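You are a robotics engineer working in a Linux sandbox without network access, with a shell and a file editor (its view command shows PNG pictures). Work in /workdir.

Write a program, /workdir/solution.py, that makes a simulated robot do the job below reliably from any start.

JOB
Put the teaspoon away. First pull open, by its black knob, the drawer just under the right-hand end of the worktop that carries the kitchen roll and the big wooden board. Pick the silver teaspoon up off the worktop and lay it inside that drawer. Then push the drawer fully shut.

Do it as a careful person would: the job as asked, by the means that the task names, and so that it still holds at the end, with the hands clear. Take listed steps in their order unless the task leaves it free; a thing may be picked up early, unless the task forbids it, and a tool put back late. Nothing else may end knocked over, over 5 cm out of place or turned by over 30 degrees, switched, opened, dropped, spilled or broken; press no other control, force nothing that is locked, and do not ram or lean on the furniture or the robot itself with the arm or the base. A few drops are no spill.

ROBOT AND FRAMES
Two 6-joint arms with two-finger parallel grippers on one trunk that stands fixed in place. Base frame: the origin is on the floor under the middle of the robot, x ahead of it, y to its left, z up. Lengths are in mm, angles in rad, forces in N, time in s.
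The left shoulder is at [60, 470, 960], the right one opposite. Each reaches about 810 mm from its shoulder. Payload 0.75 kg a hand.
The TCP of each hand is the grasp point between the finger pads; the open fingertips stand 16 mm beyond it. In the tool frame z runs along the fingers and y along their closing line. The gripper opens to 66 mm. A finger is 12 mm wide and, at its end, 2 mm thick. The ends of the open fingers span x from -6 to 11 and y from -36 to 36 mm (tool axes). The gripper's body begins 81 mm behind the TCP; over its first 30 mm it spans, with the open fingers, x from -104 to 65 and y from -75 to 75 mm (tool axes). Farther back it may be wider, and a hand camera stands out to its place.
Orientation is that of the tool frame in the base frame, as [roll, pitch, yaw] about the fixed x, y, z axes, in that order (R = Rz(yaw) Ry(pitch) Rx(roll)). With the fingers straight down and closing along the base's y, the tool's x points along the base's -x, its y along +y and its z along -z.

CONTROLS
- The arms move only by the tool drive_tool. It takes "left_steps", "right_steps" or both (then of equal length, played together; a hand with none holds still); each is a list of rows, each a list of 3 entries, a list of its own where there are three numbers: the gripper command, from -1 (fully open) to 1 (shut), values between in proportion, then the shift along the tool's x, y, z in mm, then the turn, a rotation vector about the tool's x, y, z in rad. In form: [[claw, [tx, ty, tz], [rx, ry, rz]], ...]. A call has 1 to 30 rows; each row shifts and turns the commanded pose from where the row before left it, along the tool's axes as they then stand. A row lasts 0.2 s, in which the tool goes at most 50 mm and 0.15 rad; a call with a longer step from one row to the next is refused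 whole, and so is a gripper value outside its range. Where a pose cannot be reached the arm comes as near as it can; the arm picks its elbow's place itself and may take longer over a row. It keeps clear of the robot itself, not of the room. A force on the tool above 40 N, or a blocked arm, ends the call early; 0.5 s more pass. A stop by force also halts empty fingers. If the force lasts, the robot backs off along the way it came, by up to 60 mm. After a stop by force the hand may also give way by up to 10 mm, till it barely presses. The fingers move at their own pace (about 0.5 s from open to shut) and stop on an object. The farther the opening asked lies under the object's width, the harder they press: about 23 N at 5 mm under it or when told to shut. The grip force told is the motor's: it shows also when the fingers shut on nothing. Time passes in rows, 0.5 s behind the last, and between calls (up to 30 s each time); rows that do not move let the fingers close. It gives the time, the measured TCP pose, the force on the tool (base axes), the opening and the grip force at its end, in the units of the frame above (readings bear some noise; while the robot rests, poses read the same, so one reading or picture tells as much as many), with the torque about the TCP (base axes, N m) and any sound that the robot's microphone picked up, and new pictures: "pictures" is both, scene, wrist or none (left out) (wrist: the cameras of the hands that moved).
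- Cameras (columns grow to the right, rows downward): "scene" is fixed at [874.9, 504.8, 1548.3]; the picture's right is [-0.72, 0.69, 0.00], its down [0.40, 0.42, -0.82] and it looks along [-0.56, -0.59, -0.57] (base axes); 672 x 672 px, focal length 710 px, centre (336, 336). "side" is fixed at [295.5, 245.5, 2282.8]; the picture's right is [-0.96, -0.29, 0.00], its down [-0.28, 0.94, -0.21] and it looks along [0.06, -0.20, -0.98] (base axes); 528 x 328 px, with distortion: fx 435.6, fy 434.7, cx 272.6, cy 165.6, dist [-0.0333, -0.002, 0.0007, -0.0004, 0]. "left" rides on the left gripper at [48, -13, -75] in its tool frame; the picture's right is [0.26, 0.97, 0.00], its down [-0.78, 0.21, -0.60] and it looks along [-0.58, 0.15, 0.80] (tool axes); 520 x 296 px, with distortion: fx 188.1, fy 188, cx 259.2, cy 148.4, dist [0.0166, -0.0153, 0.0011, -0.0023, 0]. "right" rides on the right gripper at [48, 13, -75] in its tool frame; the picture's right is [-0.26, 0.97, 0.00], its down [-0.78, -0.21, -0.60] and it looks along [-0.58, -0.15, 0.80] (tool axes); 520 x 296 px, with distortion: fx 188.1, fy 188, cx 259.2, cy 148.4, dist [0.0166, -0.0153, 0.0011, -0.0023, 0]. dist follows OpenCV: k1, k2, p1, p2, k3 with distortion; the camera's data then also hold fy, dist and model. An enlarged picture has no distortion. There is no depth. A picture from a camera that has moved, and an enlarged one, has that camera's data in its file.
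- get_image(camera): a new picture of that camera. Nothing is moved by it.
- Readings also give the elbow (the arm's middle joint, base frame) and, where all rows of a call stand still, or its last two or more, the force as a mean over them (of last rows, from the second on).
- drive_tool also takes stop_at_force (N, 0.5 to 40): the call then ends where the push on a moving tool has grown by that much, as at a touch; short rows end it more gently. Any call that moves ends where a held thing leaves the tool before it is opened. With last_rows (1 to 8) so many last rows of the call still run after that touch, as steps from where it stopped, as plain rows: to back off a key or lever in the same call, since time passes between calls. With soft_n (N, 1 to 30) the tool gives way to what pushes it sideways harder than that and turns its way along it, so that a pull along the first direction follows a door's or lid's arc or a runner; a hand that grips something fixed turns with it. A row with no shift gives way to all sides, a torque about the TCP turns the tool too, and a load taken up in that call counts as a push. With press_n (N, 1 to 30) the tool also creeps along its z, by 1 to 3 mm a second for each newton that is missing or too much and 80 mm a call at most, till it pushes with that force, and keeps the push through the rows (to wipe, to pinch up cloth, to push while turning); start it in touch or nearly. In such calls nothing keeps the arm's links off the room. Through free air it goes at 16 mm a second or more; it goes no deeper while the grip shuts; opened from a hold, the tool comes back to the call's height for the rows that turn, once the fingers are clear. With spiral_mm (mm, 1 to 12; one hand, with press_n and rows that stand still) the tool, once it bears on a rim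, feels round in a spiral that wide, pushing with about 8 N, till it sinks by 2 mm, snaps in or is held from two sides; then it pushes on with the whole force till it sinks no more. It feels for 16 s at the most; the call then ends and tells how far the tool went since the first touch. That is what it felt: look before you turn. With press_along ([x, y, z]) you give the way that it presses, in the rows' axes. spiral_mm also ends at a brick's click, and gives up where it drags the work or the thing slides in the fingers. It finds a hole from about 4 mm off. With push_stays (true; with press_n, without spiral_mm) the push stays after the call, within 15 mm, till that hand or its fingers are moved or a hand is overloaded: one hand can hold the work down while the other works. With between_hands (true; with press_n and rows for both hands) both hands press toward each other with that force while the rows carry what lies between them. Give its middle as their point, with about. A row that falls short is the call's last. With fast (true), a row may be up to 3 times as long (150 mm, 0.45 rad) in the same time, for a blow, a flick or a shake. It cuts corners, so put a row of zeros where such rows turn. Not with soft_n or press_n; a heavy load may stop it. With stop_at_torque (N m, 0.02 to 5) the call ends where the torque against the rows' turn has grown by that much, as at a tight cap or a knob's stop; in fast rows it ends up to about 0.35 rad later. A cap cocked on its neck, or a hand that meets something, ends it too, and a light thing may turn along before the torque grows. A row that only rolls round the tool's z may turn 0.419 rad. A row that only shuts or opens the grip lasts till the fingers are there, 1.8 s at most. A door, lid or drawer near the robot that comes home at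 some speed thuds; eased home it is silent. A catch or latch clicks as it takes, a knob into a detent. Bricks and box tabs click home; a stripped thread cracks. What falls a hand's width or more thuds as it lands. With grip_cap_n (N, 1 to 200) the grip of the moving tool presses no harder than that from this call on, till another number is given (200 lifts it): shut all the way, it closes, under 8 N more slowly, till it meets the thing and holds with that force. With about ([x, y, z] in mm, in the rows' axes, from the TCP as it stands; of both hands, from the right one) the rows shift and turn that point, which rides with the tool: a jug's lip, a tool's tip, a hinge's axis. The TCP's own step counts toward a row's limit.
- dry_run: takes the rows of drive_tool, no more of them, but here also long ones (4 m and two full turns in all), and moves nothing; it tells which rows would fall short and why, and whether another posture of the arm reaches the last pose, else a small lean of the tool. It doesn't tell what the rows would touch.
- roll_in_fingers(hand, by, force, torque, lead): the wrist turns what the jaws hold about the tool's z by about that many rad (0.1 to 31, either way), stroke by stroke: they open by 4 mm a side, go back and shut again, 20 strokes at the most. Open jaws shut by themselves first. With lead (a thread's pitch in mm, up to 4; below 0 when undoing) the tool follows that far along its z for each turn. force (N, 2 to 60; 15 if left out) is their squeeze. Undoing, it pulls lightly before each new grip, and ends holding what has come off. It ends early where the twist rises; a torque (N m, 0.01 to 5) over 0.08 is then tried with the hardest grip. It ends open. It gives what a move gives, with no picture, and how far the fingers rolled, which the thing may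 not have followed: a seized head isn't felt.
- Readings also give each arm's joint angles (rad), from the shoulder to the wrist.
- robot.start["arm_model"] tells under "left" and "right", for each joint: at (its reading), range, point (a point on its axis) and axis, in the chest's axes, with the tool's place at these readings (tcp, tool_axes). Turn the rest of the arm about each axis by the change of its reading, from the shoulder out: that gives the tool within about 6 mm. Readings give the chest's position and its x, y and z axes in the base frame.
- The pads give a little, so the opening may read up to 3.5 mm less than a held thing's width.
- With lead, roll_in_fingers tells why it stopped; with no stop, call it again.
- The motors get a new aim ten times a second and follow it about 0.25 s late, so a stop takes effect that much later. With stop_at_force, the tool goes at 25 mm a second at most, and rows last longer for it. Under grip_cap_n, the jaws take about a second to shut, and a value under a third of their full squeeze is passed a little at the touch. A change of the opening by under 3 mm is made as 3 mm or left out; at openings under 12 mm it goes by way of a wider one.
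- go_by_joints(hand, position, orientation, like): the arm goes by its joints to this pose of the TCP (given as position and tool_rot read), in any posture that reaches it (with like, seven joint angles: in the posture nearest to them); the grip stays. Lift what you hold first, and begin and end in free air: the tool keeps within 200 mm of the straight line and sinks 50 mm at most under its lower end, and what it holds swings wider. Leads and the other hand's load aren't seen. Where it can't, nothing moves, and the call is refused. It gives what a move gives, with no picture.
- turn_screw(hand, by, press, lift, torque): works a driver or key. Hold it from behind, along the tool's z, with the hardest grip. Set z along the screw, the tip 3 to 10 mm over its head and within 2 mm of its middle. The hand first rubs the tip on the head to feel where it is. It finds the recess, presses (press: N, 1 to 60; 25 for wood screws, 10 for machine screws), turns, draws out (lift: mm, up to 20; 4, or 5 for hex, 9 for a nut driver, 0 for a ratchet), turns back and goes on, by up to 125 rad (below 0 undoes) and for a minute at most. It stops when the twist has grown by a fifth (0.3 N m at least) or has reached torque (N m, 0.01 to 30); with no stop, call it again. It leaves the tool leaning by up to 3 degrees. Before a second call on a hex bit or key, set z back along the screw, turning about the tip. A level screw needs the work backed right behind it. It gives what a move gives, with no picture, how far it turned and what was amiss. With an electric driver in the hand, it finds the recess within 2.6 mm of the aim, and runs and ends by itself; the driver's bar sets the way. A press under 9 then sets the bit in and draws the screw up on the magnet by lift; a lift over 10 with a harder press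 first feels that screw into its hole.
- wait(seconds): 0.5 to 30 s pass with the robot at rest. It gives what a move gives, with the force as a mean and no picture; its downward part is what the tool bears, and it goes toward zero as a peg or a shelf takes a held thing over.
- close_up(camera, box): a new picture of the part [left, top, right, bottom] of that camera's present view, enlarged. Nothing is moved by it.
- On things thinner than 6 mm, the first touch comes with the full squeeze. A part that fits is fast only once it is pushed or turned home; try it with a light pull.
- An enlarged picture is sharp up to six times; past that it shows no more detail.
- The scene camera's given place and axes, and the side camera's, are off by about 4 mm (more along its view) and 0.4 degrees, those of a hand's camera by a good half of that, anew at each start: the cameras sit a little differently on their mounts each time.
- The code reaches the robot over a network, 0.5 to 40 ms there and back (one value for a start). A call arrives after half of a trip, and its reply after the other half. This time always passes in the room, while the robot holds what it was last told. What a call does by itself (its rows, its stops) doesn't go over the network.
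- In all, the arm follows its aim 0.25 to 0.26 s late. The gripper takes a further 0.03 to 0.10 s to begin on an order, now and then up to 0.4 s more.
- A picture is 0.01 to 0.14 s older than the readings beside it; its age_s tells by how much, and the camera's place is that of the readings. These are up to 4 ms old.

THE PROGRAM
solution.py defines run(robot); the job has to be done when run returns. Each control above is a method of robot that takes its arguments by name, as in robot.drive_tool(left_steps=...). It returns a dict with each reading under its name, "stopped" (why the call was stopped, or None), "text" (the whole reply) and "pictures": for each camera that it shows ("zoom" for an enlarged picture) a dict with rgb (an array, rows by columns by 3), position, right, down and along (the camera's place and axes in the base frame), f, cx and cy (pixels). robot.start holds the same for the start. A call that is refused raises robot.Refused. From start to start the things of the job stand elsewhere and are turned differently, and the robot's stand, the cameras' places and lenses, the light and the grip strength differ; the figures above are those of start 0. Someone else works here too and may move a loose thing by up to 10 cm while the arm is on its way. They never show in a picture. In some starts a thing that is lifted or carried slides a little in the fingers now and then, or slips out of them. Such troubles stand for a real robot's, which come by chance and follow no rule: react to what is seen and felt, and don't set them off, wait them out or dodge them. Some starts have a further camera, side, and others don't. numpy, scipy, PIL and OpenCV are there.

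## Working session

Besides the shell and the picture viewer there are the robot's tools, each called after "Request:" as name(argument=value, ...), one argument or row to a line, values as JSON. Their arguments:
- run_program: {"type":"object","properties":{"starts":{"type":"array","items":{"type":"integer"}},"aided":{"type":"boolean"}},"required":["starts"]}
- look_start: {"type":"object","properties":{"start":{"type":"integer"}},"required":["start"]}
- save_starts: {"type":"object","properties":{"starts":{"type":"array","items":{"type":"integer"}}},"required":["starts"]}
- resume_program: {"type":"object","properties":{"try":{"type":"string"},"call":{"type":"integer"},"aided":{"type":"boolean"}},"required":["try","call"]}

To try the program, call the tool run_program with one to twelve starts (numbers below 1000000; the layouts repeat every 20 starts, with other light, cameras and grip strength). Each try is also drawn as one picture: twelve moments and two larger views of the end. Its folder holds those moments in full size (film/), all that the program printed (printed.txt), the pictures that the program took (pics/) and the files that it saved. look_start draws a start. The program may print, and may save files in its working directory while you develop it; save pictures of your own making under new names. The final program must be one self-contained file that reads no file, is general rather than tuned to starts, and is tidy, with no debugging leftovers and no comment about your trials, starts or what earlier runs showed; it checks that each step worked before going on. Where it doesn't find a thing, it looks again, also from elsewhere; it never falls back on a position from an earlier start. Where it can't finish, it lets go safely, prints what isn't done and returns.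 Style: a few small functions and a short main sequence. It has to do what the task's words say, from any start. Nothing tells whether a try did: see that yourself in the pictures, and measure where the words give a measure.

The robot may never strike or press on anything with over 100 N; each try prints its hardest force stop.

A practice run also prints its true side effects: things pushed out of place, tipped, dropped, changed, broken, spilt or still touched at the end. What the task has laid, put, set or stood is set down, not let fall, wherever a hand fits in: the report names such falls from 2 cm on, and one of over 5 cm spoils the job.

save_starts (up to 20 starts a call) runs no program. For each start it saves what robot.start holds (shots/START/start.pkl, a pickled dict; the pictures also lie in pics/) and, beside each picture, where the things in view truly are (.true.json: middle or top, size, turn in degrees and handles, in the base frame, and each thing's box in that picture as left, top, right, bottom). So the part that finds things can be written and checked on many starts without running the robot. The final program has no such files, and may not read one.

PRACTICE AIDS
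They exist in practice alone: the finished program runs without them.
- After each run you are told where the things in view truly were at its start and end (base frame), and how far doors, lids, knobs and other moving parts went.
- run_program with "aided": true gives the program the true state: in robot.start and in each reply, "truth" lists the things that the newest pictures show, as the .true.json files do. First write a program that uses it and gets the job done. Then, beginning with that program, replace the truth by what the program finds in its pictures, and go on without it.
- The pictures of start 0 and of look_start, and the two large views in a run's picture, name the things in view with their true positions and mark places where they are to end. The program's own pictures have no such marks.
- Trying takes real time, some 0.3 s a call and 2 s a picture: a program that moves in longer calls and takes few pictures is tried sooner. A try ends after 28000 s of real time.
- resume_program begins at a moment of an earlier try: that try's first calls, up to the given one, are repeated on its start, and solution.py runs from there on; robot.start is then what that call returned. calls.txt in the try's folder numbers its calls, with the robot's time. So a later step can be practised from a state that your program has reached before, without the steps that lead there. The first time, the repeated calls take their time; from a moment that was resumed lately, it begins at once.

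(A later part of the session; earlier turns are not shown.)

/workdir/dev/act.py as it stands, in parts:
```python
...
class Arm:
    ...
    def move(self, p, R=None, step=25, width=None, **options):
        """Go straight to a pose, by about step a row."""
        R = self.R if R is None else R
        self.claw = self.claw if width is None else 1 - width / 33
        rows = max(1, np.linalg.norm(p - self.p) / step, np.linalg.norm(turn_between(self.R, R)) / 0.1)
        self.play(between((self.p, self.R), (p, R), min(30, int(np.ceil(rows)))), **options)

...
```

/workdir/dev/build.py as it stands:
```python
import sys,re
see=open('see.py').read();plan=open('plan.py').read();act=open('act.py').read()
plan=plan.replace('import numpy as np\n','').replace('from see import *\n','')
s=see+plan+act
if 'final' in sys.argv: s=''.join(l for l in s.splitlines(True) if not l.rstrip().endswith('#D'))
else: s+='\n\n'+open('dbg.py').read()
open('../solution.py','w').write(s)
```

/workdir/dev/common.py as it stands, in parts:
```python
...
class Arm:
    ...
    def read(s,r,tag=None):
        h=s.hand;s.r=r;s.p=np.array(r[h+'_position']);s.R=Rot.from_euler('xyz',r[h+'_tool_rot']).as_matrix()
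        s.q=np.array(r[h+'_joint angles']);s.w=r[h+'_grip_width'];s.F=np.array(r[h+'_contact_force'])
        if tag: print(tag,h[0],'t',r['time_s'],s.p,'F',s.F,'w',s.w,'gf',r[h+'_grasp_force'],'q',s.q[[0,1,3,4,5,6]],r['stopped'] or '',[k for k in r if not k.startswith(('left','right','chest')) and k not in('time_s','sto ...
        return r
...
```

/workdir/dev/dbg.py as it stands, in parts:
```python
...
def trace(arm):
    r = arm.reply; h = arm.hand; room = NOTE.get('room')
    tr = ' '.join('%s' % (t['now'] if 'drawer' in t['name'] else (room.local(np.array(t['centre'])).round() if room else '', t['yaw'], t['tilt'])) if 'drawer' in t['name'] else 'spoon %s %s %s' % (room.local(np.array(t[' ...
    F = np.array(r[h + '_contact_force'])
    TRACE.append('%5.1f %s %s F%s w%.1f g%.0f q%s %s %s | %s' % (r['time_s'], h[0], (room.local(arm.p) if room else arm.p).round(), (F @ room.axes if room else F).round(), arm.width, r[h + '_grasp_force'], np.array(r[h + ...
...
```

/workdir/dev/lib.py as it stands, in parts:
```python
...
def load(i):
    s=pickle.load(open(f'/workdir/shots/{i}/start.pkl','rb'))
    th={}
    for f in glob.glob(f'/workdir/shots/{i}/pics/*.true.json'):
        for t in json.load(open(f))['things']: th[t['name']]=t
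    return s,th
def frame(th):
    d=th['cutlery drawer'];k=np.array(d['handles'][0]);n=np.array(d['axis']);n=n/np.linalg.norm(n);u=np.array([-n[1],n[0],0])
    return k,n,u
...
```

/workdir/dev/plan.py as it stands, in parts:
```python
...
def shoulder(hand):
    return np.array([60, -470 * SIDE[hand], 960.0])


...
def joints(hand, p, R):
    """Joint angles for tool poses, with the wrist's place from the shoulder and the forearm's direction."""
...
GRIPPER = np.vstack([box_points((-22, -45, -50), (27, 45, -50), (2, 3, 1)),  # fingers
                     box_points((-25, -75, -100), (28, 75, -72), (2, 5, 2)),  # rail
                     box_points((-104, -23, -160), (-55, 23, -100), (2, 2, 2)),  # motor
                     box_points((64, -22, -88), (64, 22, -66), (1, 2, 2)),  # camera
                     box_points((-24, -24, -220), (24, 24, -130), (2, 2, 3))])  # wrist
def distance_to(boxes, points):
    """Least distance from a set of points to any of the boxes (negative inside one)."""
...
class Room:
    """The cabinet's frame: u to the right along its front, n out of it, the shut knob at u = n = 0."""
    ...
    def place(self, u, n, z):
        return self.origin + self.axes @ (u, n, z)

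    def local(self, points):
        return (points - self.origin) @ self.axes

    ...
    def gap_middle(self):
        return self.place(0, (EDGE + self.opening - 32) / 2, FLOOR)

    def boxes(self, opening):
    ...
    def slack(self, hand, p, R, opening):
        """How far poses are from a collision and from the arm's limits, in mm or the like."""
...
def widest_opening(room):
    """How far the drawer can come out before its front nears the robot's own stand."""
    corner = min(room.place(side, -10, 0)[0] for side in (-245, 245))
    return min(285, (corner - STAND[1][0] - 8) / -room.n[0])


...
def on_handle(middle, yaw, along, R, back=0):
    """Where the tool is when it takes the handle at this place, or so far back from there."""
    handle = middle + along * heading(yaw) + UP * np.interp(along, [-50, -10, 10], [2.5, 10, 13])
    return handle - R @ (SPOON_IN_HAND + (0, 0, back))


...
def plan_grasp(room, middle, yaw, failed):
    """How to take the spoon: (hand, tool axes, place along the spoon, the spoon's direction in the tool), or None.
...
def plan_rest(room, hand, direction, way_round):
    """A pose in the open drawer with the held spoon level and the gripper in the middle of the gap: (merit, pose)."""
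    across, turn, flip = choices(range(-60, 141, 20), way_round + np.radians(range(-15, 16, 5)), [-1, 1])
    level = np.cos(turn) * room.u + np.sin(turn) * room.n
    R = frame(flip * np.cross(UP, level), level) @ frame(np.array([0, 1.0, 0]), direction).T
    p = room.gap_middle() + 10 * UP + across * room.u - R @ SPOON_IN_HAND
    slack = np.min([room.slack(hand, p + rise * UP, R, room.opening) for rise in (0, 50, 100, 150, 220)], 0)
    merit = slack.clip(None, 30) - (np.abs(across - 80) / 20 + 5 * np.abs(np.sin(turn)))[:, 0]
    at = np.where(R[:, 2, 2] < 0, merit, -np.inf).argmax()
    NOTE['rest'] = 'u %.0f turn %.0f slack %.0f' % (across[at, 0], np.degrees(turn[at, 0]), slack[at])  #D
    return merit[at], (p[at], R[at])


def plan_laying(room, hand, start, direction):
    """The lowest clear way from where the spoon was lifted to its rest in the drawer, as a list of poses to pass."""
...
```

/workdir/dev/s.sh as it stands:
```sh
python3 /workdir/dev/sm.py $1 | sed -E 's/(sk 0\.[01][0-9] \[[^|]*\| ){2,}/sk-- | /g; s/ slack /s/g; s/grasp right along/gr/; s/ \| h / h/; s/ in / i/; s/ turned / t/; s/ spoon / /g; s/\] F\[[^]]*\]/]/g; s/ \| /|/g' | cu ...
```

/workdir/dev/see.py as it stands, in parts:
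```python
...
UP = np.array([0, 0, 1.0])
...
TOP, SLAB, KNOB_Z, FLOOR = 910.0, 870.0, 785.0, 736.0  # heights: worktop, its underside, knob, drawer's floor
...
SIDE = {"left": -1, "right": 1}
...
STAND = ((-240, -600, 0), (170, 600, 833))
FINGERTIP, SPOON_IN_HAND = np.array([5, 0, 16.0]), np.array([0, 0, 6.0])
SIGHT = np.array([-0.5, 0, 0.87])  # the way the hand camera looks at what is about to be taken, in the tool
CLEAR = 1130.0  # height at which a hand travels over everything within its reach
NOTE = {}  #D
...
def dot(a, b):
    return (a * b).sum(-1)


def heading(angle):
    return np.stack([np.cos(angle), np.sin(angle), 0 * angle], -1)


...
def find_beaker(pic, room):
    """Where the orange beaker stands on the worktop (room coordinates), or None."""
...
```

View /workdir/runs/067_start46/film.png

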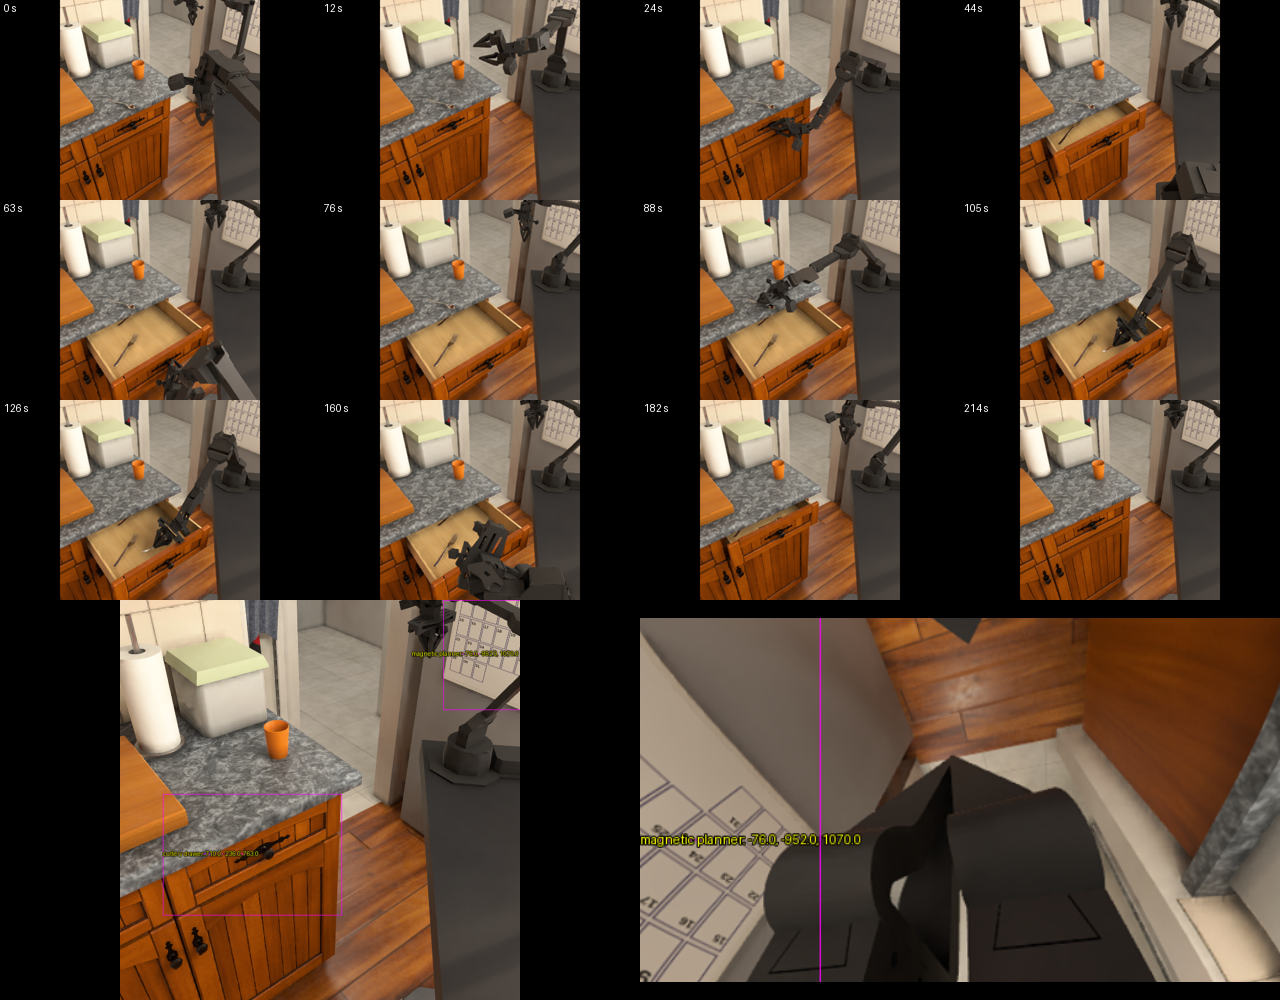

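```bash
cd /workdir/dev && cat > t39.py <<'E'
from lib import *
import lib,os,sys
from plan import *
import see,plan
s,th=load(6);k,n,u=lib.frame(th)
r=Room(k,n);r.opening=278
r.beaker=find_beaker(s['pictures']['side'],r)
m=r.place(-31,-38,TOP);yaw=np.radians(160)
hand,R,along,d=plan_grasp(r,m,yaw,[])
print(see.NOTE['grasp'])
P=on_handle(m,yaw,along,R)
*way,(p,Q)=plan_laying(r,hand,(P+30*UP,R),d);print(see.NOTE['lay'])
print(r.local(p), r.axes.T@Q)
for dn in (-45,-30,-15,0,15,30):
    q=p+dn*r.n
    out=[]
    for rise in (0,50,100):
        g=r.local(q+rise*UP+GRIPPER@Q.T)
        out.append([round(float(distance_to([b],g))) for b in r.boxes(r.opening)[:1]+r.boxes(r.opening)[4:5]])
    J,w,f=joints(hand,q,Q)
    print(dn,out,r.slack(hand,q,Q,r.opening).round(),J, np.linalg.norm(w).round())
print(r.local(p+GRIPPER@Q.T).round())
E
python3 t39.py
```

```text
right along 0 slack 28 lean,aside,skew,tilt,pitch [ 45. -45.   0. -10. -44.]
u 20 turn 10 slack 14 | h 0+12 in 0 turned 2 slack 23 rot 1.0
[ 24.11 127.73 750.31] [[-0.71  0.17 -0.69]
 [-0.12 -0.98 -0.12]
 [ 0.7   0.   -0.72]]
-45 [[30, 74], [6, 74], [13, 81]] 6.0 [ 0.85  0.84  1.57 -1.69  0.17 -1.28] 469.0
-30 [[38, 59], [21, 59], [24, 67]] 14.0 [ 0.88  0.84  1.56 -1.63  0.19 -1.31] 471.0
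-15 [[49, 44], [36, 44], [38, 54]] 14.0 [ 0.91  0.84  1.55 -1.58  0.21 -1.34] 472.0
0 [[61, 29], [51, 29], [52, 41]] 14.0 [ 0.94  0.85  1.54 -1.53  0.23 -1.37] 474.0
15 [[75, 14], [66, 14], [67, 30]] 14.0 [ 0.98  0.86  1.53 -1.48  0.25 -1.4 ] 477.0
30 [[89, -1], [81, -1], [82, 25]] -1.0 [ 1.01  0.86  1.51 -1.43  0.27 -1.42] 480.0
[[ 66. 181. 771.]
 [ 32. 175. 805.]
 [ 74. 137. 771.]
 [ 39. 130. 805.]
 [ 82.  92. 771.]
 [ 47.  86. 805.]
 [ 97. 217. 805.]
 [ 78. 213. 785.]
 [ 60. 210. 842.]
 [ 41. 207. 821.]
 [104. 180. 805.]
 [ 85. 176. 785.]
 [ 66. 173. 842.]
 [ 47. 170. 821.]
 [110. 143. 805.]
 [ 91. 140. 785.]
 [ 73. 136. 842.]
 [ 54. 133. 821.]
 [117. 106. 805.]
 [ 98. 103. 785.]
 [ 79.  99. 842.]
 [ 60.  96. 821.]
 [123.  69. 805.]
 [104.  66. 785.]
 [ 86.  62. 842.]
 [ 67.  59. 821.]
 [203. 183. 793.]
 [162. 175. 750.]
 [169. 177. 827.]
 [128. 169. 784.]
 [211. 137. 793.]
 [170. 130. 750.]
 [177. 131. 827.]
 [136. 124. 784.]
 [ 35. 152. 858.]
 [ 20. 149. 842.]
 [ 43. 109. 858.]
 [ 28. 106. 842.]
 [188. 181. 891.]
 [157. 176. 859.]
 [126. 170. 827.]
 [154. 175. 925.]
 [123. 170. 893.]
 [ 92. 164. 860.]
 [196. 134. 891.]
 [165. 128. 859.]
 [134. 123. 827.]
 [162. 128. 925.]
 [131. 122. 893.]
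 [100. 117. 860.]]
```

```bash
cd /workdir/dev && cat > t40.py <<'E'
import glob,re,numpy as np
np.set_printoptions(precision=0,suppress=True,linewidth=200)
def nums(s): return np.array([float(x) for x in re.findall(r'-?\d+\.?\d*',s)])
rows=[]
for f in sorted(glob.glob('/workdir/runs/*/trace.txt')):
    L=open(f).read().splitlines();last=None;along=None;hs=np.zeros(3);dn=None;nstop=0
    for l in L:
        if not l.startswith('##'): last=l;continue
        if l.startswith('## grasp') and 'along' in l: along=float(l.split('along')[1].split()[0]);hs=np.zeros(3);g=l
        if l.startswith('## hand spoon') and '[' in l:
            try: hs=hs+nums(l.split('[')[1].split(']')[0])
            except Exception: pass
        if l.startswith(('## down','## touch')) and along is not None and 'spoon [' in last:
            p=nums(last.split('[')[1].split(']')[0]);t=nums(last.split('spoon')[1]);yaw=np.radians(t[3]-225)
            off=t[:2]+along*np.array([np.cos(yaw),np.sin(yaw)])-p[:2]
            if l.startswith('## down'): dn=off
            elif dn is not None:
                est=-hs[:2]@np.array([-.707,.707])
                rows.append((dn[1],off[1],est))
                print(f.split('/')[-2],'down n %.0f touch n %.0f est %.0f'%rows[-1],end=' | ')
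r=np.array(rows);print();print(len(r),'rms touch',np.sqrt((r[:,1]**2).mean()),'mean',r[:,1].mean(),'rms touch-est',np.sqrt(((r[:,1]-r[:,2])**2).mean()),np.corrcoef(r.T).round(2).tolist())
E
python3 t40.py
```

```text
029_start0 down n -14 touch n -2 est 1089 | 031_start1 down n 9 touch n 0 est 1130 | 031_start2 down n 11 touch n -3 est 1669 | 031_start3 down n -28 touch n 7 est 1163 | 032_start10 down n -17 touch n 7 est 993 | 032_start11 down n 6 touch n -4 est 1165 | 032_start12 down n -15 touch n -1 est 1066 | 032_start5 down n 13 touch n -182 est 1178 | 032_start7 down n -2 touch n -5 est 1316 | 032_start8 down n -15 touch n -2 est 1041 | 032_start9 down n 5 touch n 4 est 1082 | 033_start5 down n -42 touch n -8 est 8 | 034_start13 down n 3 touch n 2 est -5 | 034_start14 down n 13 touch n 7 est -12 | 034_start15 down n 16 touch n 6 est 12 | 034_start16 down n -22 touch n 7 est -14 | 034_start17 down n -43 touch n -11 est 4 | 034_start19 down n -10 touch n -10 est -7 | 034_start6 down n 4 touch n 27 est 0 | 035_start16 down n 5 touch n 8 est 11 | 036_start0 down n 5 touch n 1 est 6 | 036_start3 down n -32 touch n 6 est 0 | 045_start31 down n -8 touch n -4 est 0 | 046_start22 down n 0 touch n 4 est 12 | 046_start25 down n -2 touch n 2 est -13 | 046_start29 down n 7 touch n 8 est -1 | 046_start32 down n -26 touch n 3 est 3 | 046_start38 down n 3 touch n 4 est 18 | 047_start18 down n 3 touch n 3 est 6 | 047_start38 down n 3 touch n 4 est 17 | 047_start58 down n 2 touch n 4 est 8 | 048_start43 down n -24 touch n 8 est 14 | 048_start47 down n 3 touch n -2 est 2 | 048_start50 down n -7 touch n 1 est -7 | 048_start55 down n 2 touch n 6 est -0 | 048_start57 down n -56 touch n -14 est 6 | 048_start59 down n -9 touch n -14 est 6 | 052_start46 down n 11 touch n 16 est 6 | 054_start900002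 down n 0 touch n 1 est -0 | 055_start43 down n -26 touch n 8 est 11 | 055_start46 down n 11 touch n -43 est 16 | 055_start900003 down n -17 touch n -2 est 3 | 055_start900023 down n -34 touch n 8 est -36 | 056_start46 down n -13 touch n -4 est 5 | 066_start40 down n -29 touch n -14 est 3 | 067_start43 down n -28 touch n 8 est 10 | 067_start46 down n 20 touch n 29 est 25 | 067_start53 down n -6 touch n 4 est -7 | 
48 rms touch 28.356354506759182 mean -2.5670729435003943 rms touch-est 576.1823612174862 [[1.0, -0.08, 0.14], [-0.08, 1.0, -0.27], [0.14, -0.27, 1.0]]
```

```bash
cd /workdir/dev && python3 - <<'E'
s=open('plan.py').read()
s=s.replace("""    p = room.gap_middle() + 10 * UP + across * room.u - R @ SPOON_IN_HAND
""","""    p = room.gap_middle() + 10 * UP + across * room.u - R @ SPOON_IN_HAND
    p += dot(R @ (SPOON_IN_HAND - RAIL), room.n)[:, None] * room.n
""")
open('plan.py','w').write(s)
s=open('see.py').read()
s=s.replace("""FINGERTIP, SPOON_IN_HAND = np.array([5, 0, 16.0]), np.array([0, 0, 6.0])
""","""FINGERTIP, SPOON_IN_HAND, RAIL = np.array([(5, 0, 16.0), (0, 0, 6), (0, 0, -86)])  # places in the tool
""")
open('see.py','w').write(s)
E
python3 t39.py | head -12; python3 t34.py | cut -c1-330 | awk -F'|' '{print $1,$2,"|",$(NF-1),$NF}'
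```

```text
right along 0 slack 28 lean,aside,skew,tilt,pitch [ 45. -45.   0. -10. -44.]
u 20 turn 10 slack 14 | h 0+12 in 0 turned 2 slack 23 rot 1.0
[ 24.11 116.6  750.31] [[-0.71  0.17 -0.69]
 [-0.12 -0.98 -0.12]
 [ 0.7   0.   -0.72]]
-45 [[28, 85], [-2, 85], [2, 92]] -0.0 [ 0.82  0.84  1.57 -1.73  0.15 -1.26] 469.0
-30 [[31, 70], [10, 70], [15, 78]] 8.0 [ 0.86  0.84  1.57 -1.67  0.17 -1.29] 470.0
-15 [[40, 55], [25, 55], [27, 64]] 14.0 [ 0.89  0.84  1.56 -1.62  0.19 -1.32] 471.0
0 [[52, 40], [40, 40], [42, 50]] 14.0 [ 0.92  0.85  1.55 -1.57  0.21 -1.35] 473.0
15 [[65, 25], [55, 25], [56, 38]] 14.0 [ 0.95  0.85  1.54 -1.52  0.24 -1.38] 475.0
30 [[79, 10], [70, 10], [71, 28]] 10.0 [ 0.98  0.86  1.52 -1.47  0.26 -1.4 ] 478.0
[[ 66. 170. 771.]
0    -12 slack 40  [ 18. -15.   0.   1.  18.] v-0.67 q0.4  |  u 80 turn 180 slack 47   h 0+12 in 0 turned 2 slack 43 rot 0.6
1    10 slack 28  [ 27.  30. -10.  -1. -27.] v-0.55 q-0.7  |  u 80 turn 0 slack 45   h 0+12 in 40 turned 2 slack 22 rot 0.3
2    0 slack 31  [ 18. -15.   0.  13. -12.] v-0.72 q1.1  |  u 80 turn 180 slack 30   h 0+12 in 0 turned 2 slack 34 rot 1.3
3    -12 slack 9  [ 24. -45.   0.  -2.  24.] v-0.59 q0.8  |  u 80 turn 180 slack 47   h 0+12 in 40 turned 2 slack 22 rot 1.0
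4   [] | 4   []
5    0 slack 28  [18. 15.  0. 16. -8.] v-0.90 q1.7  |  u 120 turn 180 slack 41   h 0+12 in 0 turned 2 slack 31 rot 2.1
6    0 slack 29  [ 45. -45.   0. -10. -44.] v-0.96 q-1.7  |  u 20 turn 10 slack 13   h 0+12 in 0 turned 2 slack 25 rot 1.0
7    10 slack 37  [ 27. -15.  10.   3. -27.] v-0.55 q0.5  |  u 80 turn 0 slack 35   h 0+12 in 0 turned 2 slack 25 rot 0.8
8    0 slack 28  [ 6. 45.  0. -4.  4.] v-0.83 q-1.6  |  u 80 turn 180 slack 47   h 0+12 in 0 turned 2 slack 36 rot 1.2
9    10 slack 30  [ 33.   0.   0.  -5. -33.] v-0.46 q-0.2  |  u 80 turn 0 slack 36   h 0+12 in 40 turned 2 slack 25 rot 0.1
10    0 slack 30  [ 12.  15.   0. -10.  -6.] v-0.80 q-1.3  |  u 80 turn 0 slack 47   h 0+12 in 0 turned 2 slack 53 rot 1.1
11    0 slack 29  [ 12. -30.   0.  -4. -11.] v-0.75 q0.2  |  u 80 turn 0 slack 47   h 0+12 in 0 turned 2 slack 52 rot 0.5
12    -12 slack 32  [ 21. -30.   0.  12.  17.] v-0.67 q1.3  |  u 80 turn 180 slack 31   h 0+12 in 0 turned 2 slack 33 rot 1.5
13    0 slack 37  [ 27.  15.   0. -23. -14.] v-0.66 q-1.4  |  u 80 turn 0 slack 47   h 0+12 in 0 turned 2 slack 25 rot 0.9
14    0 slack 31  [ 24.  30.   0. -12. -21.] v-0.62 q-1.2  |  u 80 turn 0 slack 47   h 0+12 in 0 turned 2 slack 23 rot 0.6
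15    0 slack 37  [ 21. -15.   0.  17. -12.] v-0.71 q1.3  |  u 80 turn 0 slack 47   h 0+12 in 0 turned 2 slack 30 rot 1.5
16    0 slack 31  [ 12.  45.   0.  -5. -11.] v-0.76 q-1.3  |  u 80 turn 0 slack 31   h 0+12 in 0 turned 2 slack 64 rot 1.0
17    -25 slack 19  [ 33. -45. -10. -11.  31.] v-0.98 q-1.7  |  u 20 turn 190 slack 35   h 0+12 in 40 turned 2 slack 21 rot 1.3
18    -12 slack 26  [  6. -45.   0.  -6.   1.] v-0.86 q-0.7  |  u 80 turn 180 slack 47   h 0+12 in 0 turned 2 slack 48 rot 0.2
19    -12 slack 36  [ 27. -15.   0.  -4.  27.] v-0.55 q0.2  |  u 80 turn 180 slack 45   h 0+12 in 0 turned 2 slack 24 rot 0.3
```

```bash
cd /workdir/dev && cat > t41.py <<'E'
from lib import *
import lib,os,sys
from plan import *
for i in (4,24,504,900004):
    if not os.path.exists('/workdir/shots/%d'%i): continue
    s,th=load(i);k,n,u=lib.frame(th)
    r=Room(k,n);sp=th['teaspoon'];m=np.array(sp['centre'],float);yaw=np.radians(sp['yaw'])
    print(i,'knob',k,'n',n,'spoon',m,sp['yaw'],'local',r.local(m),'widest',widest_opening(r))
    for h in SIDE: print('  ',h,[round(float(np.linalg.norm(m+a*heading(yaw)-shoulder(h)))) for a in (-70,-40,0,25,46,70)])
    print(s['chest position'] if 'chest position' in s else s.keys())
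E
python3 t41.py; ls /workdir/shots/4/pics; ls ../runs | grep -E "start(4|24|44)$"
```

```text
4 knob [553.  35. 785.] n [-1.  0.  0.] spoon [806. 102. 917.] -113.0 local [ -67. -253.  917.] widest 285
   left [832, 832, 833, 835, 837, 840]
   right [1002, 976, 941, 919, 901, 881]
[-0.1, -0.1, 959.8]
24 knob [553.  35. 785.] n [-1.  0.  0.] spoon [806. 102. 917.] -113.0 local [ -67. -253.  917.] widest 285
   left [832, 832, 833, 835, 837, 840]
   right [1002, 976, 941, 919, 901, 881]
[-0.2, 0.0, 960.0]
000_left.json
000_left.png
000_left.true.json
000_right.json
000_right.png
000_right.true.json
000_scene.json
000_scene.png
000_scene.true.json
000_side.json
000_side.png
000_side.true.json
021_start4
046_start24
```

View /workdir/shots/4/pics/000_scene.png

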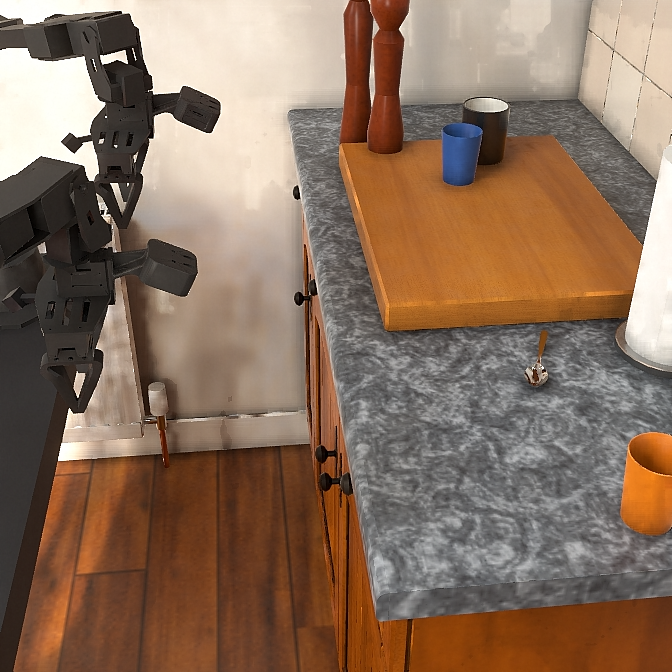

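```bash
cd /workdir/dev && ./s.sh 046_start24 1500; cat ../runs/046_start24/printed.txt; python3 - <<'E'
from lib import *
s,th=load(4)
for k,v in th.items(): print(k,{a:b for a,b in v.items() if a not in('name','box')})
print(s['arm_model']['left'])
E
```

```text
046_start24 sk 0.46 [6.9 -1.6/0.0|left 0->95s27 [33 15]|hk 48 38 38 42|w25.7 [4.8 -0.2 6.2]|lean -0.20 1.9/1.4|tug 12 33.3/32.5|pull 33.8/32.9|sk 0.45 [-0.3 32.4/32.9|right 32->145s20 [-24 36]|hk 48 37 46 46 44|w26.9 [-7.9 -1.5 6.8]|pull 134.4/127.4|sk 0.53 [-0.4 126.2/127.8|right 126->162s19 [-24 36]|hk 48 34 40 43 47|w26.9 [-17.4 0.1 4.5]|pull 150.7/139.1|sk 0.54 [-0.3 137.7/139.4|left 138->154s20 [27 33]|hk 46 36 40 40 41|w28.1 [-4.5 0.5 6.7]|pull 145.2/142.4|sk 0.52 [0.2 140.9/142.8|right 141->157s20 [-27 33]|hk 48 36 42 45|w26.9 [-4.5 -1.4 4.6]|pull 146.0/141.5|sk 0.53 [-0.2 139.8/141.3|left 140->156s20 [27 33]|hk 47 34 39 41|w27.7 [-2 -0.1 4.2]|pull 147.3/145.7|sk 0.51 [-0.1 144.2/146.2 
Not done: opening the drawer, laying the spoon in the drawer, shutting the drawer (the drawer did not open far enough).
cutlery drawer {'centre': [769.0, 35.0, 763.0], 'handles': [[553.0, 35.0, 785.0]], 'moves': 'slides', 'axis': [-1.0, 0.0, 0.0], 'now': 0.0, 'shut_open': [0.0, 410.0]}
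teaspoon {'centre': [806.0, 102.0, 917.0], 'size': [140.0, 29.0, 14.0], 'yaw': -113.0, 'tilt': 0, 'foot_top_z': [910.0, 924.0], 'handles': [[813.0, 120.0, 917.0]]}
{'at': [0.86568, 0.07522, 0.0, 1.29905, -0.00087, 1.77814, 0.86341], 'range': [[-3.05433, 3.05433], [-1.81514, 1.22173], [0.0, 0.0], [0.03491, 3.10669], [-3.05433, 3.05433], [-1.8326, 2.19911], [-3.05433, 3.05433]], 'point': [[60.0, 470.0, -48.0], [60.0, 470.0, 0.0], [60.0, 470.0, 0.0], [113.1, 407.6, 294.7], [240.2, 258.2, 333.7], [303.8, 183.5, 353.2], [303.1, 184.4, 248.5]], 'axis': [[0.0, 0.0, -1.0], [0.7616, 0.6481, 0.0], [0.0, 0.0, 0.0], [0.7616, 0.6481, 0.0], [-0.6356, 0.7469, -0.1952], [0.7615, 0.6482, 0.0008], [0.0065, -0.0089, 0.9999]], 'slides': [False, False, False, False, False, False, False], 'tcp': [302.6, 185.3, 153.5], 'tool_axes': [[-1.0, 0.0014, 0.0057], [0.0014, 1.0, 0.0089], [-0.0057, 0.0089, -0.9999]]}
```

```bash
cd /workdir/dev && python3 build.py && python3 -c "import ast;ast.parse(open('../solution.py').read())"
```

```text
(no output)
```

Request:
run_program(
  starts=[200,201,202,203,205,206,207,208,209,210],
  aided=true,
)

```text
start 200: the program ran to its end; ended at 182 s after 103 calls; force stops 1, the hardest at 40 N; side effects: none; picture: runs/068_start200/film.png
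truly, at the start (base frame, mm): cutlery drawer middle [745.0, -272.0, 763.0], slid to 0.0 (shut 0.0, open 410.0); teaspoon middle [598.0, -169.0, 917.0], turned 12.0 degrees; toddler beaker middle [525.0, -355.0, 953.0], turned -135.0 degrees
truly, at the end (base frame, mm): cutlery drawer middle [745.0, -272.0, 763.0], slid to 0.0 (shut 0.0, open 410.0); teaspoon middle [647.0, -281.0, 743.0], turned 46.0 degrees; toddler beaker middle [525.0, -355.0, 953.0], turned -135.0 degrees
truly, parts that move: cutlery drawer slides from 0 (shut) to 410 (open) mm: 0 at the start, 0 to 275.5 on the way, 0 at the end; cereal cupboard door turns from 0 (shut) to 100 (open) degrees: 0 at the start, 0 to 0 on the way, 0 at the end

start 201: the program ran to its end; ended at 314 s after 182 calls; force stops 12, the hardest at 52 N; side effects: none; picture: runs/068_start201/film.png
truly, at the start (base frame, mm): cutlery drawer middle [745.0, -272.0, 763.0], slid to 0.0 (shut 0.0, open 410.0); teaspoon middle [634.0, -160.0, 917.0], turned -109.0 degrees; magnetic planner middle [-40.0, -988.0, 1070.0], turned 135.0 degrees
truly, at the end (base frame, mm): cutlery drawer middle [745.0, -272.0, 763.0], slid to 0.0 (shut 0.0, open 410.0); teaspoon middle [656.0, -287.0, 743.0], turned -115.0 degrees; toddler beaker middle [524.0, -354.0, 953.0], turned -135.0 degrees; magnetic planner middle [-40.0, -988.0, 1070.0], turned 135.0 degrees
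truly, parts that move: cutlery drawer slides from 0 (shut) to 410 (open) mm: 0 at the start, 0 to 274.5 on the way, 0 at the end; cereal cupboard door turns from 0 (shut) to 100 (open) degrees: 0 at the start, 0 to 0 on the way, 0 at the end

start 202: the program ran to its end; ended at 126 s after 72 calls; force stops 0; side effects: none; picture: runs/068_start202/film.png
truly, at the start (base frame, mm): cutlery drawer middle [781.0, -519.0, 763.0], slid to 0.0 (shut 0.0, open 410.0); teaspoon middle [671.0, -483.0, 917.0], turned 118.0 degrees; toddler beaker middle [588.0, -684.0, 953.0], turned -135.0 degrees
truly, at the end (base frame, mm): cutlery drawer middle [781.0, -519.0, 763.0], slid to 0.1 (shut 0.0, open 410.0); teaspoon middle [683.0, -543.0, 743.0], turned 54.0 degrees; toddler beaker middle [588.0, -684.0, 953.0], turned -135.0 degrees
truly, parts that move: cutlery drawer slides from 0 (shut) to 410 (open) mm: 0 at the start, 0 to 288.2 on the way, 0.1 at the end; cereal cupboard door turns from 0 (shut) to 100 (open) degrees: 0 at the start, 0 to 0 on the way, 0 at the end

start 203: the program ran to its end; ended at 133 s after 74 calls; force stops 1, the hardest at 40 N; side effects: none; picture: runs/068_start203/film.png
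truly, at the start (base frame, mm): cutlery drawer middle [710.0, -165.0, 763.0], slid to 0.0 (shut 0.0, open 410.0); teaspoon middle [628.0, -199.0, 917.0], turned -14.0 degrees; magnetic planner middle [-76.0, -882.0, 1070.0], turned 135.0 degrees
truly, at the end (base frame, mm): cutlery drawer middle [710.0, -165.0, 763.0], slid to 0.0 (shut 0.0, open 410.0); teaspoon middle [628.0, -157.0, 743.0], turned 47.0 degrees; magnetic planner middle [-76.0, -882.0, 1070.0], turned 135.0 degrees
truly, parts that move: cutlery drawer slides from 0 (shut) to 410 (open) mm: 0 at the start, 0 to 285 on the way, 0 at the end; cereal cupboard door turns from 0 (shut) to 100 (open) degrees: 0 at the start, 0 to 0 on the way, 0 at the end; utensil drawer slides from 0 (shut) to 410 (open) mm: 0 at the start, 0 to 0 on the way, 0 at the end

start 205: the program ran to its end; ended at 204 s after 124 calls; force stops 0; side effects: none; picture: runs/068_start205/film.png
truly, at the start (base frame, mm): cutlery drawer middle [710.0, -236.0, 763.0], slid to 0.0 (shut 0.0, open 410.0); teaspoon middle [612.0, -203.0, 917.0], turned -77.0 degrees; magnetic planner middle [-75.0, -952.0, 1070.0], turned 135.0 degrees
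truly, at the end (base frame, mm): cutlery drawer middle [710.0, -236.0, 763.0], slid to 0.0 (shut 0.0, open 410.0); teaspoon middle [558.0, -279.0, 743.0], turned -156.0 degrees; toddler beaker middle [508.0, -339.0, 953.0], turned -135.0 degrees; magnetic planner middle [-75.0, -952.0, 1070.0], turned 135.0 degrees
truly, parts that move: cutlery drawer slides from 0 (shut) to 410 (open) mm: 0 at the start, 0 to 279.1 on the way, 0 at the end; cereal cupboard door turns from 0 (shut) to 100 (open) degrees: 0 at the start, 0 to 0 on the way, 0 at the end

start 206: the program ran to its end; ended at 201 s after 105 calls; force stops 0; side effects: none; picture: runs/068_start206/film.png
truly, at the start (base frame, mm): cutlery drawer middle [710.0, -236.0, 763.0], slid to 0.0 (shut 0.0, open 410.0); teaspoon middle [607.0, -92.0, 917.0], turned 160.0 degrees; toddler beaker middle [581.0, -338.0, 953.0], turned -135.0 degrees
truly, at the end (base frame, mm): cutlery drawer middle [710.0, -236.0, 763.0], slid to 0.0 (shut 0.0, open 410.0); teaspoon middle [637.0, -203.0, 743.0], turned -144.0 degrees; magnetic planner middle [-75.0, -952.0, 1070.0], turned 135.0 degrees
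truly, parts that move: cutlery drawer slides from 0 (shut) to 410 (open) mm: 0 at the start, 0 to 276.1 on the way, 0 at the end; cereal cupboard door turns from 0 (shut) to 100 (open) degrees: 0 at the start, 0 to 0 on the way, 0 at the end

start 207: the program ran to its end; ended at 62 s after 42 calls; force stops 0; side effects: none; picture: runs/068_start207/film.png
truly, at the start (base frame, mm): cutlery drawer middle [781.0, -377.0, 763.0], slid to 0.0 (shut 0.0, open 410.0); teaspoon middle [679.0, -245.0, 917.0], turned 170.0 degrees; toddler beaker middle [556.0, -457.0, 953.0], turned -135.0 degrees
truly, at the end (base frame, mm): cutlery drawer middle [585.0, -182.0, 763.0], slid to 276.9 (shut 0.0, open 410.0); teaspoon middle [647.0, -316.0, 917.0], turned 170.0 degrees; far1 drawer top [636.0, -233.0, 736.0], turned -135.0 degrees; toddler beaker middle [556.0, -457.0, 953.0], turned -135.0 degrees; fork middle [646.0, -119.0, 747.0], turned -107.0 degrees; kitchen roll holder middle [983.0, -474.0, 1085.0], turned -135.0 degrees; kitchen roll middle [983.0, -474.0, 1048.0], turned -135.0 degrees
truly, parts that move: cutlery drawer slides from 0 (shut) to 410 (open) mm: 0 at the start, 0 to 276.9 on the way, 276.9 at the end; cereal cupboard door turns from 0 (shut) to 100 (open) degrees: 0 at the start, 0 to 0 on the way, 0 at the end
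Not done: laying the spoon in the drawer, shutting the drawer (-1.003030303030303 is not a number from -1 to 1).

start 208: the program ran to its end; ended at 164 s after 90 calls; force stops 0; side effects: none; picture: runs/068_start208/film.png
truly, at the start (base frame, mm): cutlery drawer middle [710.0, -236.0, 763.0], slid to 0.0 (shut 0.0, open 410.0); teaspoon middle [528.0, -227.0, 917.0], turned 114.0 degrees; toddler beaker middle [566.0, -353.0, 953.0], turned -135.0 degrees
truly, at the end (base frame, mm): cutlery drawer middle [710.0, -236.0, 763.0], slid to 0.1 (shut 0.0, open 410.0); teaspoon middle [598.0, -256.0, 743.0], turned 45.0 degrees; far1 drawer top [761.0, -287.0, 736.0], turned -135.0 degrees; magnetic planner middle [-76.0, -952.0, 1070.0], turned 135.0 degrees
truly, parts that move: cutlery drawer slides from 0 (shut) to 410 (open) mm: 0 at the start, 0 to 277.1 on the way, 0.1 at the end; cereal cupboard door turns from 0 (shut) to 100 (open) degrees: 0 at the start, 0 to 0 on the way, 0 at the end

start 209: the program ran to its end; ended at 182 s after 96 calls; force stops 0; side effects: none; picture: runs/068_start209/film.png
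truly, at the start (base frame, mm): cutlery drawer middle [781.0, -236.0, 763.0], slid to 0.0 (shut 0.0, open 410.0); teaspoon middle [647.0, -107.0, 917.0], turned -140.0 degrees; magnetic planner middle [-5.0, -952.0, 1070.0], turned 135.0 degrees; toddler beaker middle [595.0, -395.0, 953.0], turned -135.0 degrees
truly, at the end (base frame, mm): cutlery drawer middle [781.0, -236.0, 763.0], slid to 0.0 (shut 0.0, open 410.0); teaspoon middle [691.0, -219.0, 743.0], turned -127.0 degrees; far1 drawer top [832.0, -287.0, 736.0], turned -135.0 degrees; magnetic planner middle [-5.0, -952.0, 1070.0], turned 135.0 degrees
truly, parts that move: cutlery drawer slides from 0 (shut) to 410 (open) mm: 0 at the start, 0 to 276.2 on the way, 0 at the end; cereal cupboard door turns from 0 (shut) to 100 (open) degrees: 0 at the start, 0 to 0 on the way, 0 at the end

start 210: the program ran to its end; ended at 186 s after 111 calls; force stops 1, the hardest at 47 N; side effects: none; picture: runs/068_start210/film.png
truly, at the start (base frame, mm): cutlery drawer middle [710.0, -236.0, 763.0], slid to 0.0 (shut 0.0, open 410.0); teaspoon middle [553.0, -175.0, 917.0], turned -75.0 degrees; magnetic planner middle [-76.0, -952.0, 1070.0], turned 135.0 degrees
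truly, at the end (base frame, mm): cutlery drawer middle [710.0, -236.0, 763.0], slid to 0.0 (shut 0.0, open 410.0); teaspoon middle [612.0, -244.0, 743.0], turned -156.0 degrees; magnetic planner middle [-76.0, -952.0, 1070.0], turned 135.0 degrees
truly, parts that move: cutlery drawer slides from 0 (shut) to 410 (open) mm: 0 at the start, 0 to 273.7 on the way, 0 at the end; cereal cupboard door turns from 0 (shut) to 100 (open) degrees: 0 at the start, 0 to 0 on the way, 0 at the end; utensil drawer slides from 0 (shut) to 410 (open) mm: 0 at the start, 0 to 0 on the way, 0 at the end
```

```bash
cd /workdir/dev && sed -i 's|self.claw = self.claw if width is None else 1 - width / 33|self.claw = self.claw if width is None else 1 - min(width, 66) / 33|' act.py && ./s.sh 068 2600 | grep -E "start20[1567]|start210"
```

```text
068_start201 camera scene [110 -0.8 110 -0.8]|sk 0.50 [2.9 -0.1/0.0|right 0->190s20 [-39 18]|hk 48 33 42 46 47|w25.9 [-1.7 1.1 9.8]|lean -0.20 1.8/1.2|!F 48 N|tug 12 9.2/6.6|!F 48 N|follow 2.8/0.7|hk 33 35 45|w25.2 [0.9 0.9 5.8]|!F 40 N|tug heave 6 28.8/0.1|hk 34 34 45 45 45|w25.5 [1.8 1 6.6]|lean -0.19 2.3/1.4|!F 41 N|tug 18 4.2/0.0|hk 31 35 45 46 46|w25.2 [1 0.6 5.5]|!F 40 N|tug heave 0 22.0/-0.0|hk 42|w25.2 [2.1 0.6 6.7]|lean -0.15 2.1/1.3|!F 44 N|tug 24 8.1/1.6|!F 47 N|follow 6.6/0.7|hk 31 33 47|w25.5 [-0.3 1.2 6.5]|!F 40 N|tug heave 6 4.8/0.0|sk 0.50 [0 -0/0.0|right -0->190s20 [-39 18]|hk 48 33 42 45 46|w25.5 [-1.2 0.9 9.2]|lean -0.20 2.2/1.4|!F 51 N|tug 12 20.9/18.6|follow 5.3/2.5|!F 52 N|hk 34 36 45|w25.2 [1.7 0.8 5.7]|!F 40 N|tug heave 6 21.4/-0.0|hk 04 49 37 40 43|w25.5 [1.1 1.2 6.7]|lean -0.19 1.7/1.4|!F 48 N|tug 18 24.0/20.4|follow 18.5/14.4|hk 49 40 44|w25.2 [0.9 0.5 6.3]|tug heave 0 153.9/185.5|!the held thing left the tool; the commanded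 pose is now the|pull 174.6/186.1|sk 0.49 [0.1 186/186.1|left 186->285s30 [33 12]|hk 51 43 49|w26.2 [-0.5 -0.7 6.3]|pull 277.4/274.3|sk 0.58 [-0.2 274.3/274.5|scene 0.81 [-0 -54] 252.0|gr 10s28 [27 30 -10 -2 -27] view -0.55|hs 0.64 [2 -1 0] 0.0 |hs 0.67 [0.5 0.5 0 ] 0.0 |down [1.5 1.7 6 ] w31.8 [ 1 -59 917.] -109.0 0|lay u 80 turn 0s42 h0+12 i40 t2s22 rot 0.3|touch [-1.6 -0.9 4.2] w1.8 [ 75 120 748.] -128.0 91|drawer 0.91 [74 121] 244.0|drawer 0.72 [83 118] 244.0|left 274->61s21 [6 21]|sk 0.50 [-0.1 68.5/68.8|right 68->0s20 [-33 18]|home 15 True/0.0|sk 0.50 [0 -0/0.0 
068_start205 camera scene [110 -0.8 110 -0.8]|sk 0.41 [3.7 -2.8/0.0|right 0->127s20 [-39 18]|hk 49 35 44 44 45|w27.3 [-0.2 -5 7.8]|lean -0.18 33.0/32.8|pull 125.2/126.4|sk 0.59 [-0.6 125.9/126.4|left 126->285s22 [33 12]|hk 46 41 46|w25.7 [-2 3.5 9.3]|pull 278.9/278.8|sk--|scene 0.69 [44 -118] 284.0|gr -12s36 [21 15 0 19 -9] view -0.89|hs 0.71 [-11.5 -10 0 ] 2.0 |hs 0.10 [-7 -13 0] -12.0 |drawer 0.00 0 0|drawer 0.00 0 0|scene 0.74 [95 -143] 280.0|grasp right along -25s21 [15 -30 0 -14 5] view -0.88|hs 0.53 [-4 -5.5 0 ] 2.0 |hs 0.61 [-1 5 0] 2.0 |down [1 5.9 11 ] w31.6 [ 101 -138 917.] -79.0 0|lay u 120 turn 0s44 h0+12 i0 t2s34 rot 1.0|touch [1.3 1.2 0.3] w1.9 [147 137 746.] -147.0 90|drawer 0.54 [129 136] 204.0|drawer 0.37 [100 188] 132.0|left 279->62s29 [21 15]|sk 0.58 [-0.7 62.2/62.8|right 62->0s21 [-24 21]|home 15 True/0.0|sk 0.40 [0 0/0.0 
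068_start206 camera scene [109.2 -1.8 110 -0.8]|sk 0.29 [-0.9 0.7/0.0|right 0->127s20 [-39 18]|hk 26 31 30 33 35 36|w25.9 [2.2 -1.2 12.4]|lean -0.20 26.9/25.2|pull 122.9/122.8|sk 0.31 [-1.4 123.4/122.9|left 123->285s23 [33 12]|hk 36 36|w26.6 [0.3 0.8 6.5]|pull 278.4/275.4|sk 0.30 [-3.5 276/275.6|scene 0.61 [-29 -36] 160.0|gr 0s32 [42 -45 0 -9 -41] view -0.97|hs 0.42 [8 -17.5 0 ] -4.0 |hs 0.40 [5 -1 0] 0.0 |down [5.1 0.1 -3.7] w32.2 [-35 -39 917.] 160.0 0|lay u 20 turn 15s21 h0+12 i0 t2s34 rot 0.9|touch [-0.8 -2.4 -1.6] w5.2 [ 20 136 743.] -144.0 8|drawer 0.04 [19 132] 224.0|drawer 0.72 [22 143] 216.0|left 276->61s23 [24 15]|sk 0.31 [-0.6 65/64.8|right 65->0s22 [-21 21]|home 15 False/24.6|home 15 True/-0.0|sk 0.30 [0 0/0.0 
068_start207 camera scene [110 -0.8 110 -0.8]|sk 0.48 [2.2 -1.3/0.0|right 0->285s18 [-27 21]|hk 46 37 44 44 44|w27.8 [2.5 -1.9 8.4]|lean -0.20 14.4/14.5|tug 12 52.0/49.9|pull 278.7/276.8|sk 0.51 [2.5 276.5/276.9|scene 0.60 [-26 -52] 172.0|gr 10s28 [27 -15 10 2 -27] view -0.55|hs 0.56 [-4 -17.5 0 ] -2.0 |hs 0.14 [8 -16 0] 6.0  
068_start210 camera scene [110 -0.8 110 -0.8]|sk 0.50 [4.5 -2/0.0|right 0->127s20 [-39 18]|hk 46 39 43 42 46|w26.6 [1.2 -0.4 11.4]|lean -0.20 3.3/1.7|!F 47 N|tug 12 30.0/30.7|follow 38.2/38.9|pull 125.6/125.6|sk 0.64 [-0 125.6/125.8|left 126->285s22 [33 12]|hk 47 24 29 41 43 45|w25.9 [-1.5 3.9 7.3]|pull 276.5/273.2|sk--|scene 0.71 [68 -60] 284.0|gr 0s29 [12 0 0 -12 -3] view -0.82|hs 0.72 [-5.5 -2.5 0 ] 0.0 |hs 0.70 [-1 0.5 0 ] 0.0 |down [0.5 4.5 7.1] w31.8 [ 69 -55 917.] -75.0 0|lay u 80 turn 0s42 h0+12 i0 t2s46 rot 1.0|touch [-1 -0.1 2.8] w1.8 [ 74 133 746.] -143.0 86|drawer 0.89 [74 128] 204.0|drawer 0.27 [75 127] 48.0|left 276->61s32 [21 15]|sk 0.57 [0.3 65.3/65.5|right 65->0s21 [-24 21]|home 15 True/0.0|sk 0.50 [-0.6 0.4/0.0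 
```

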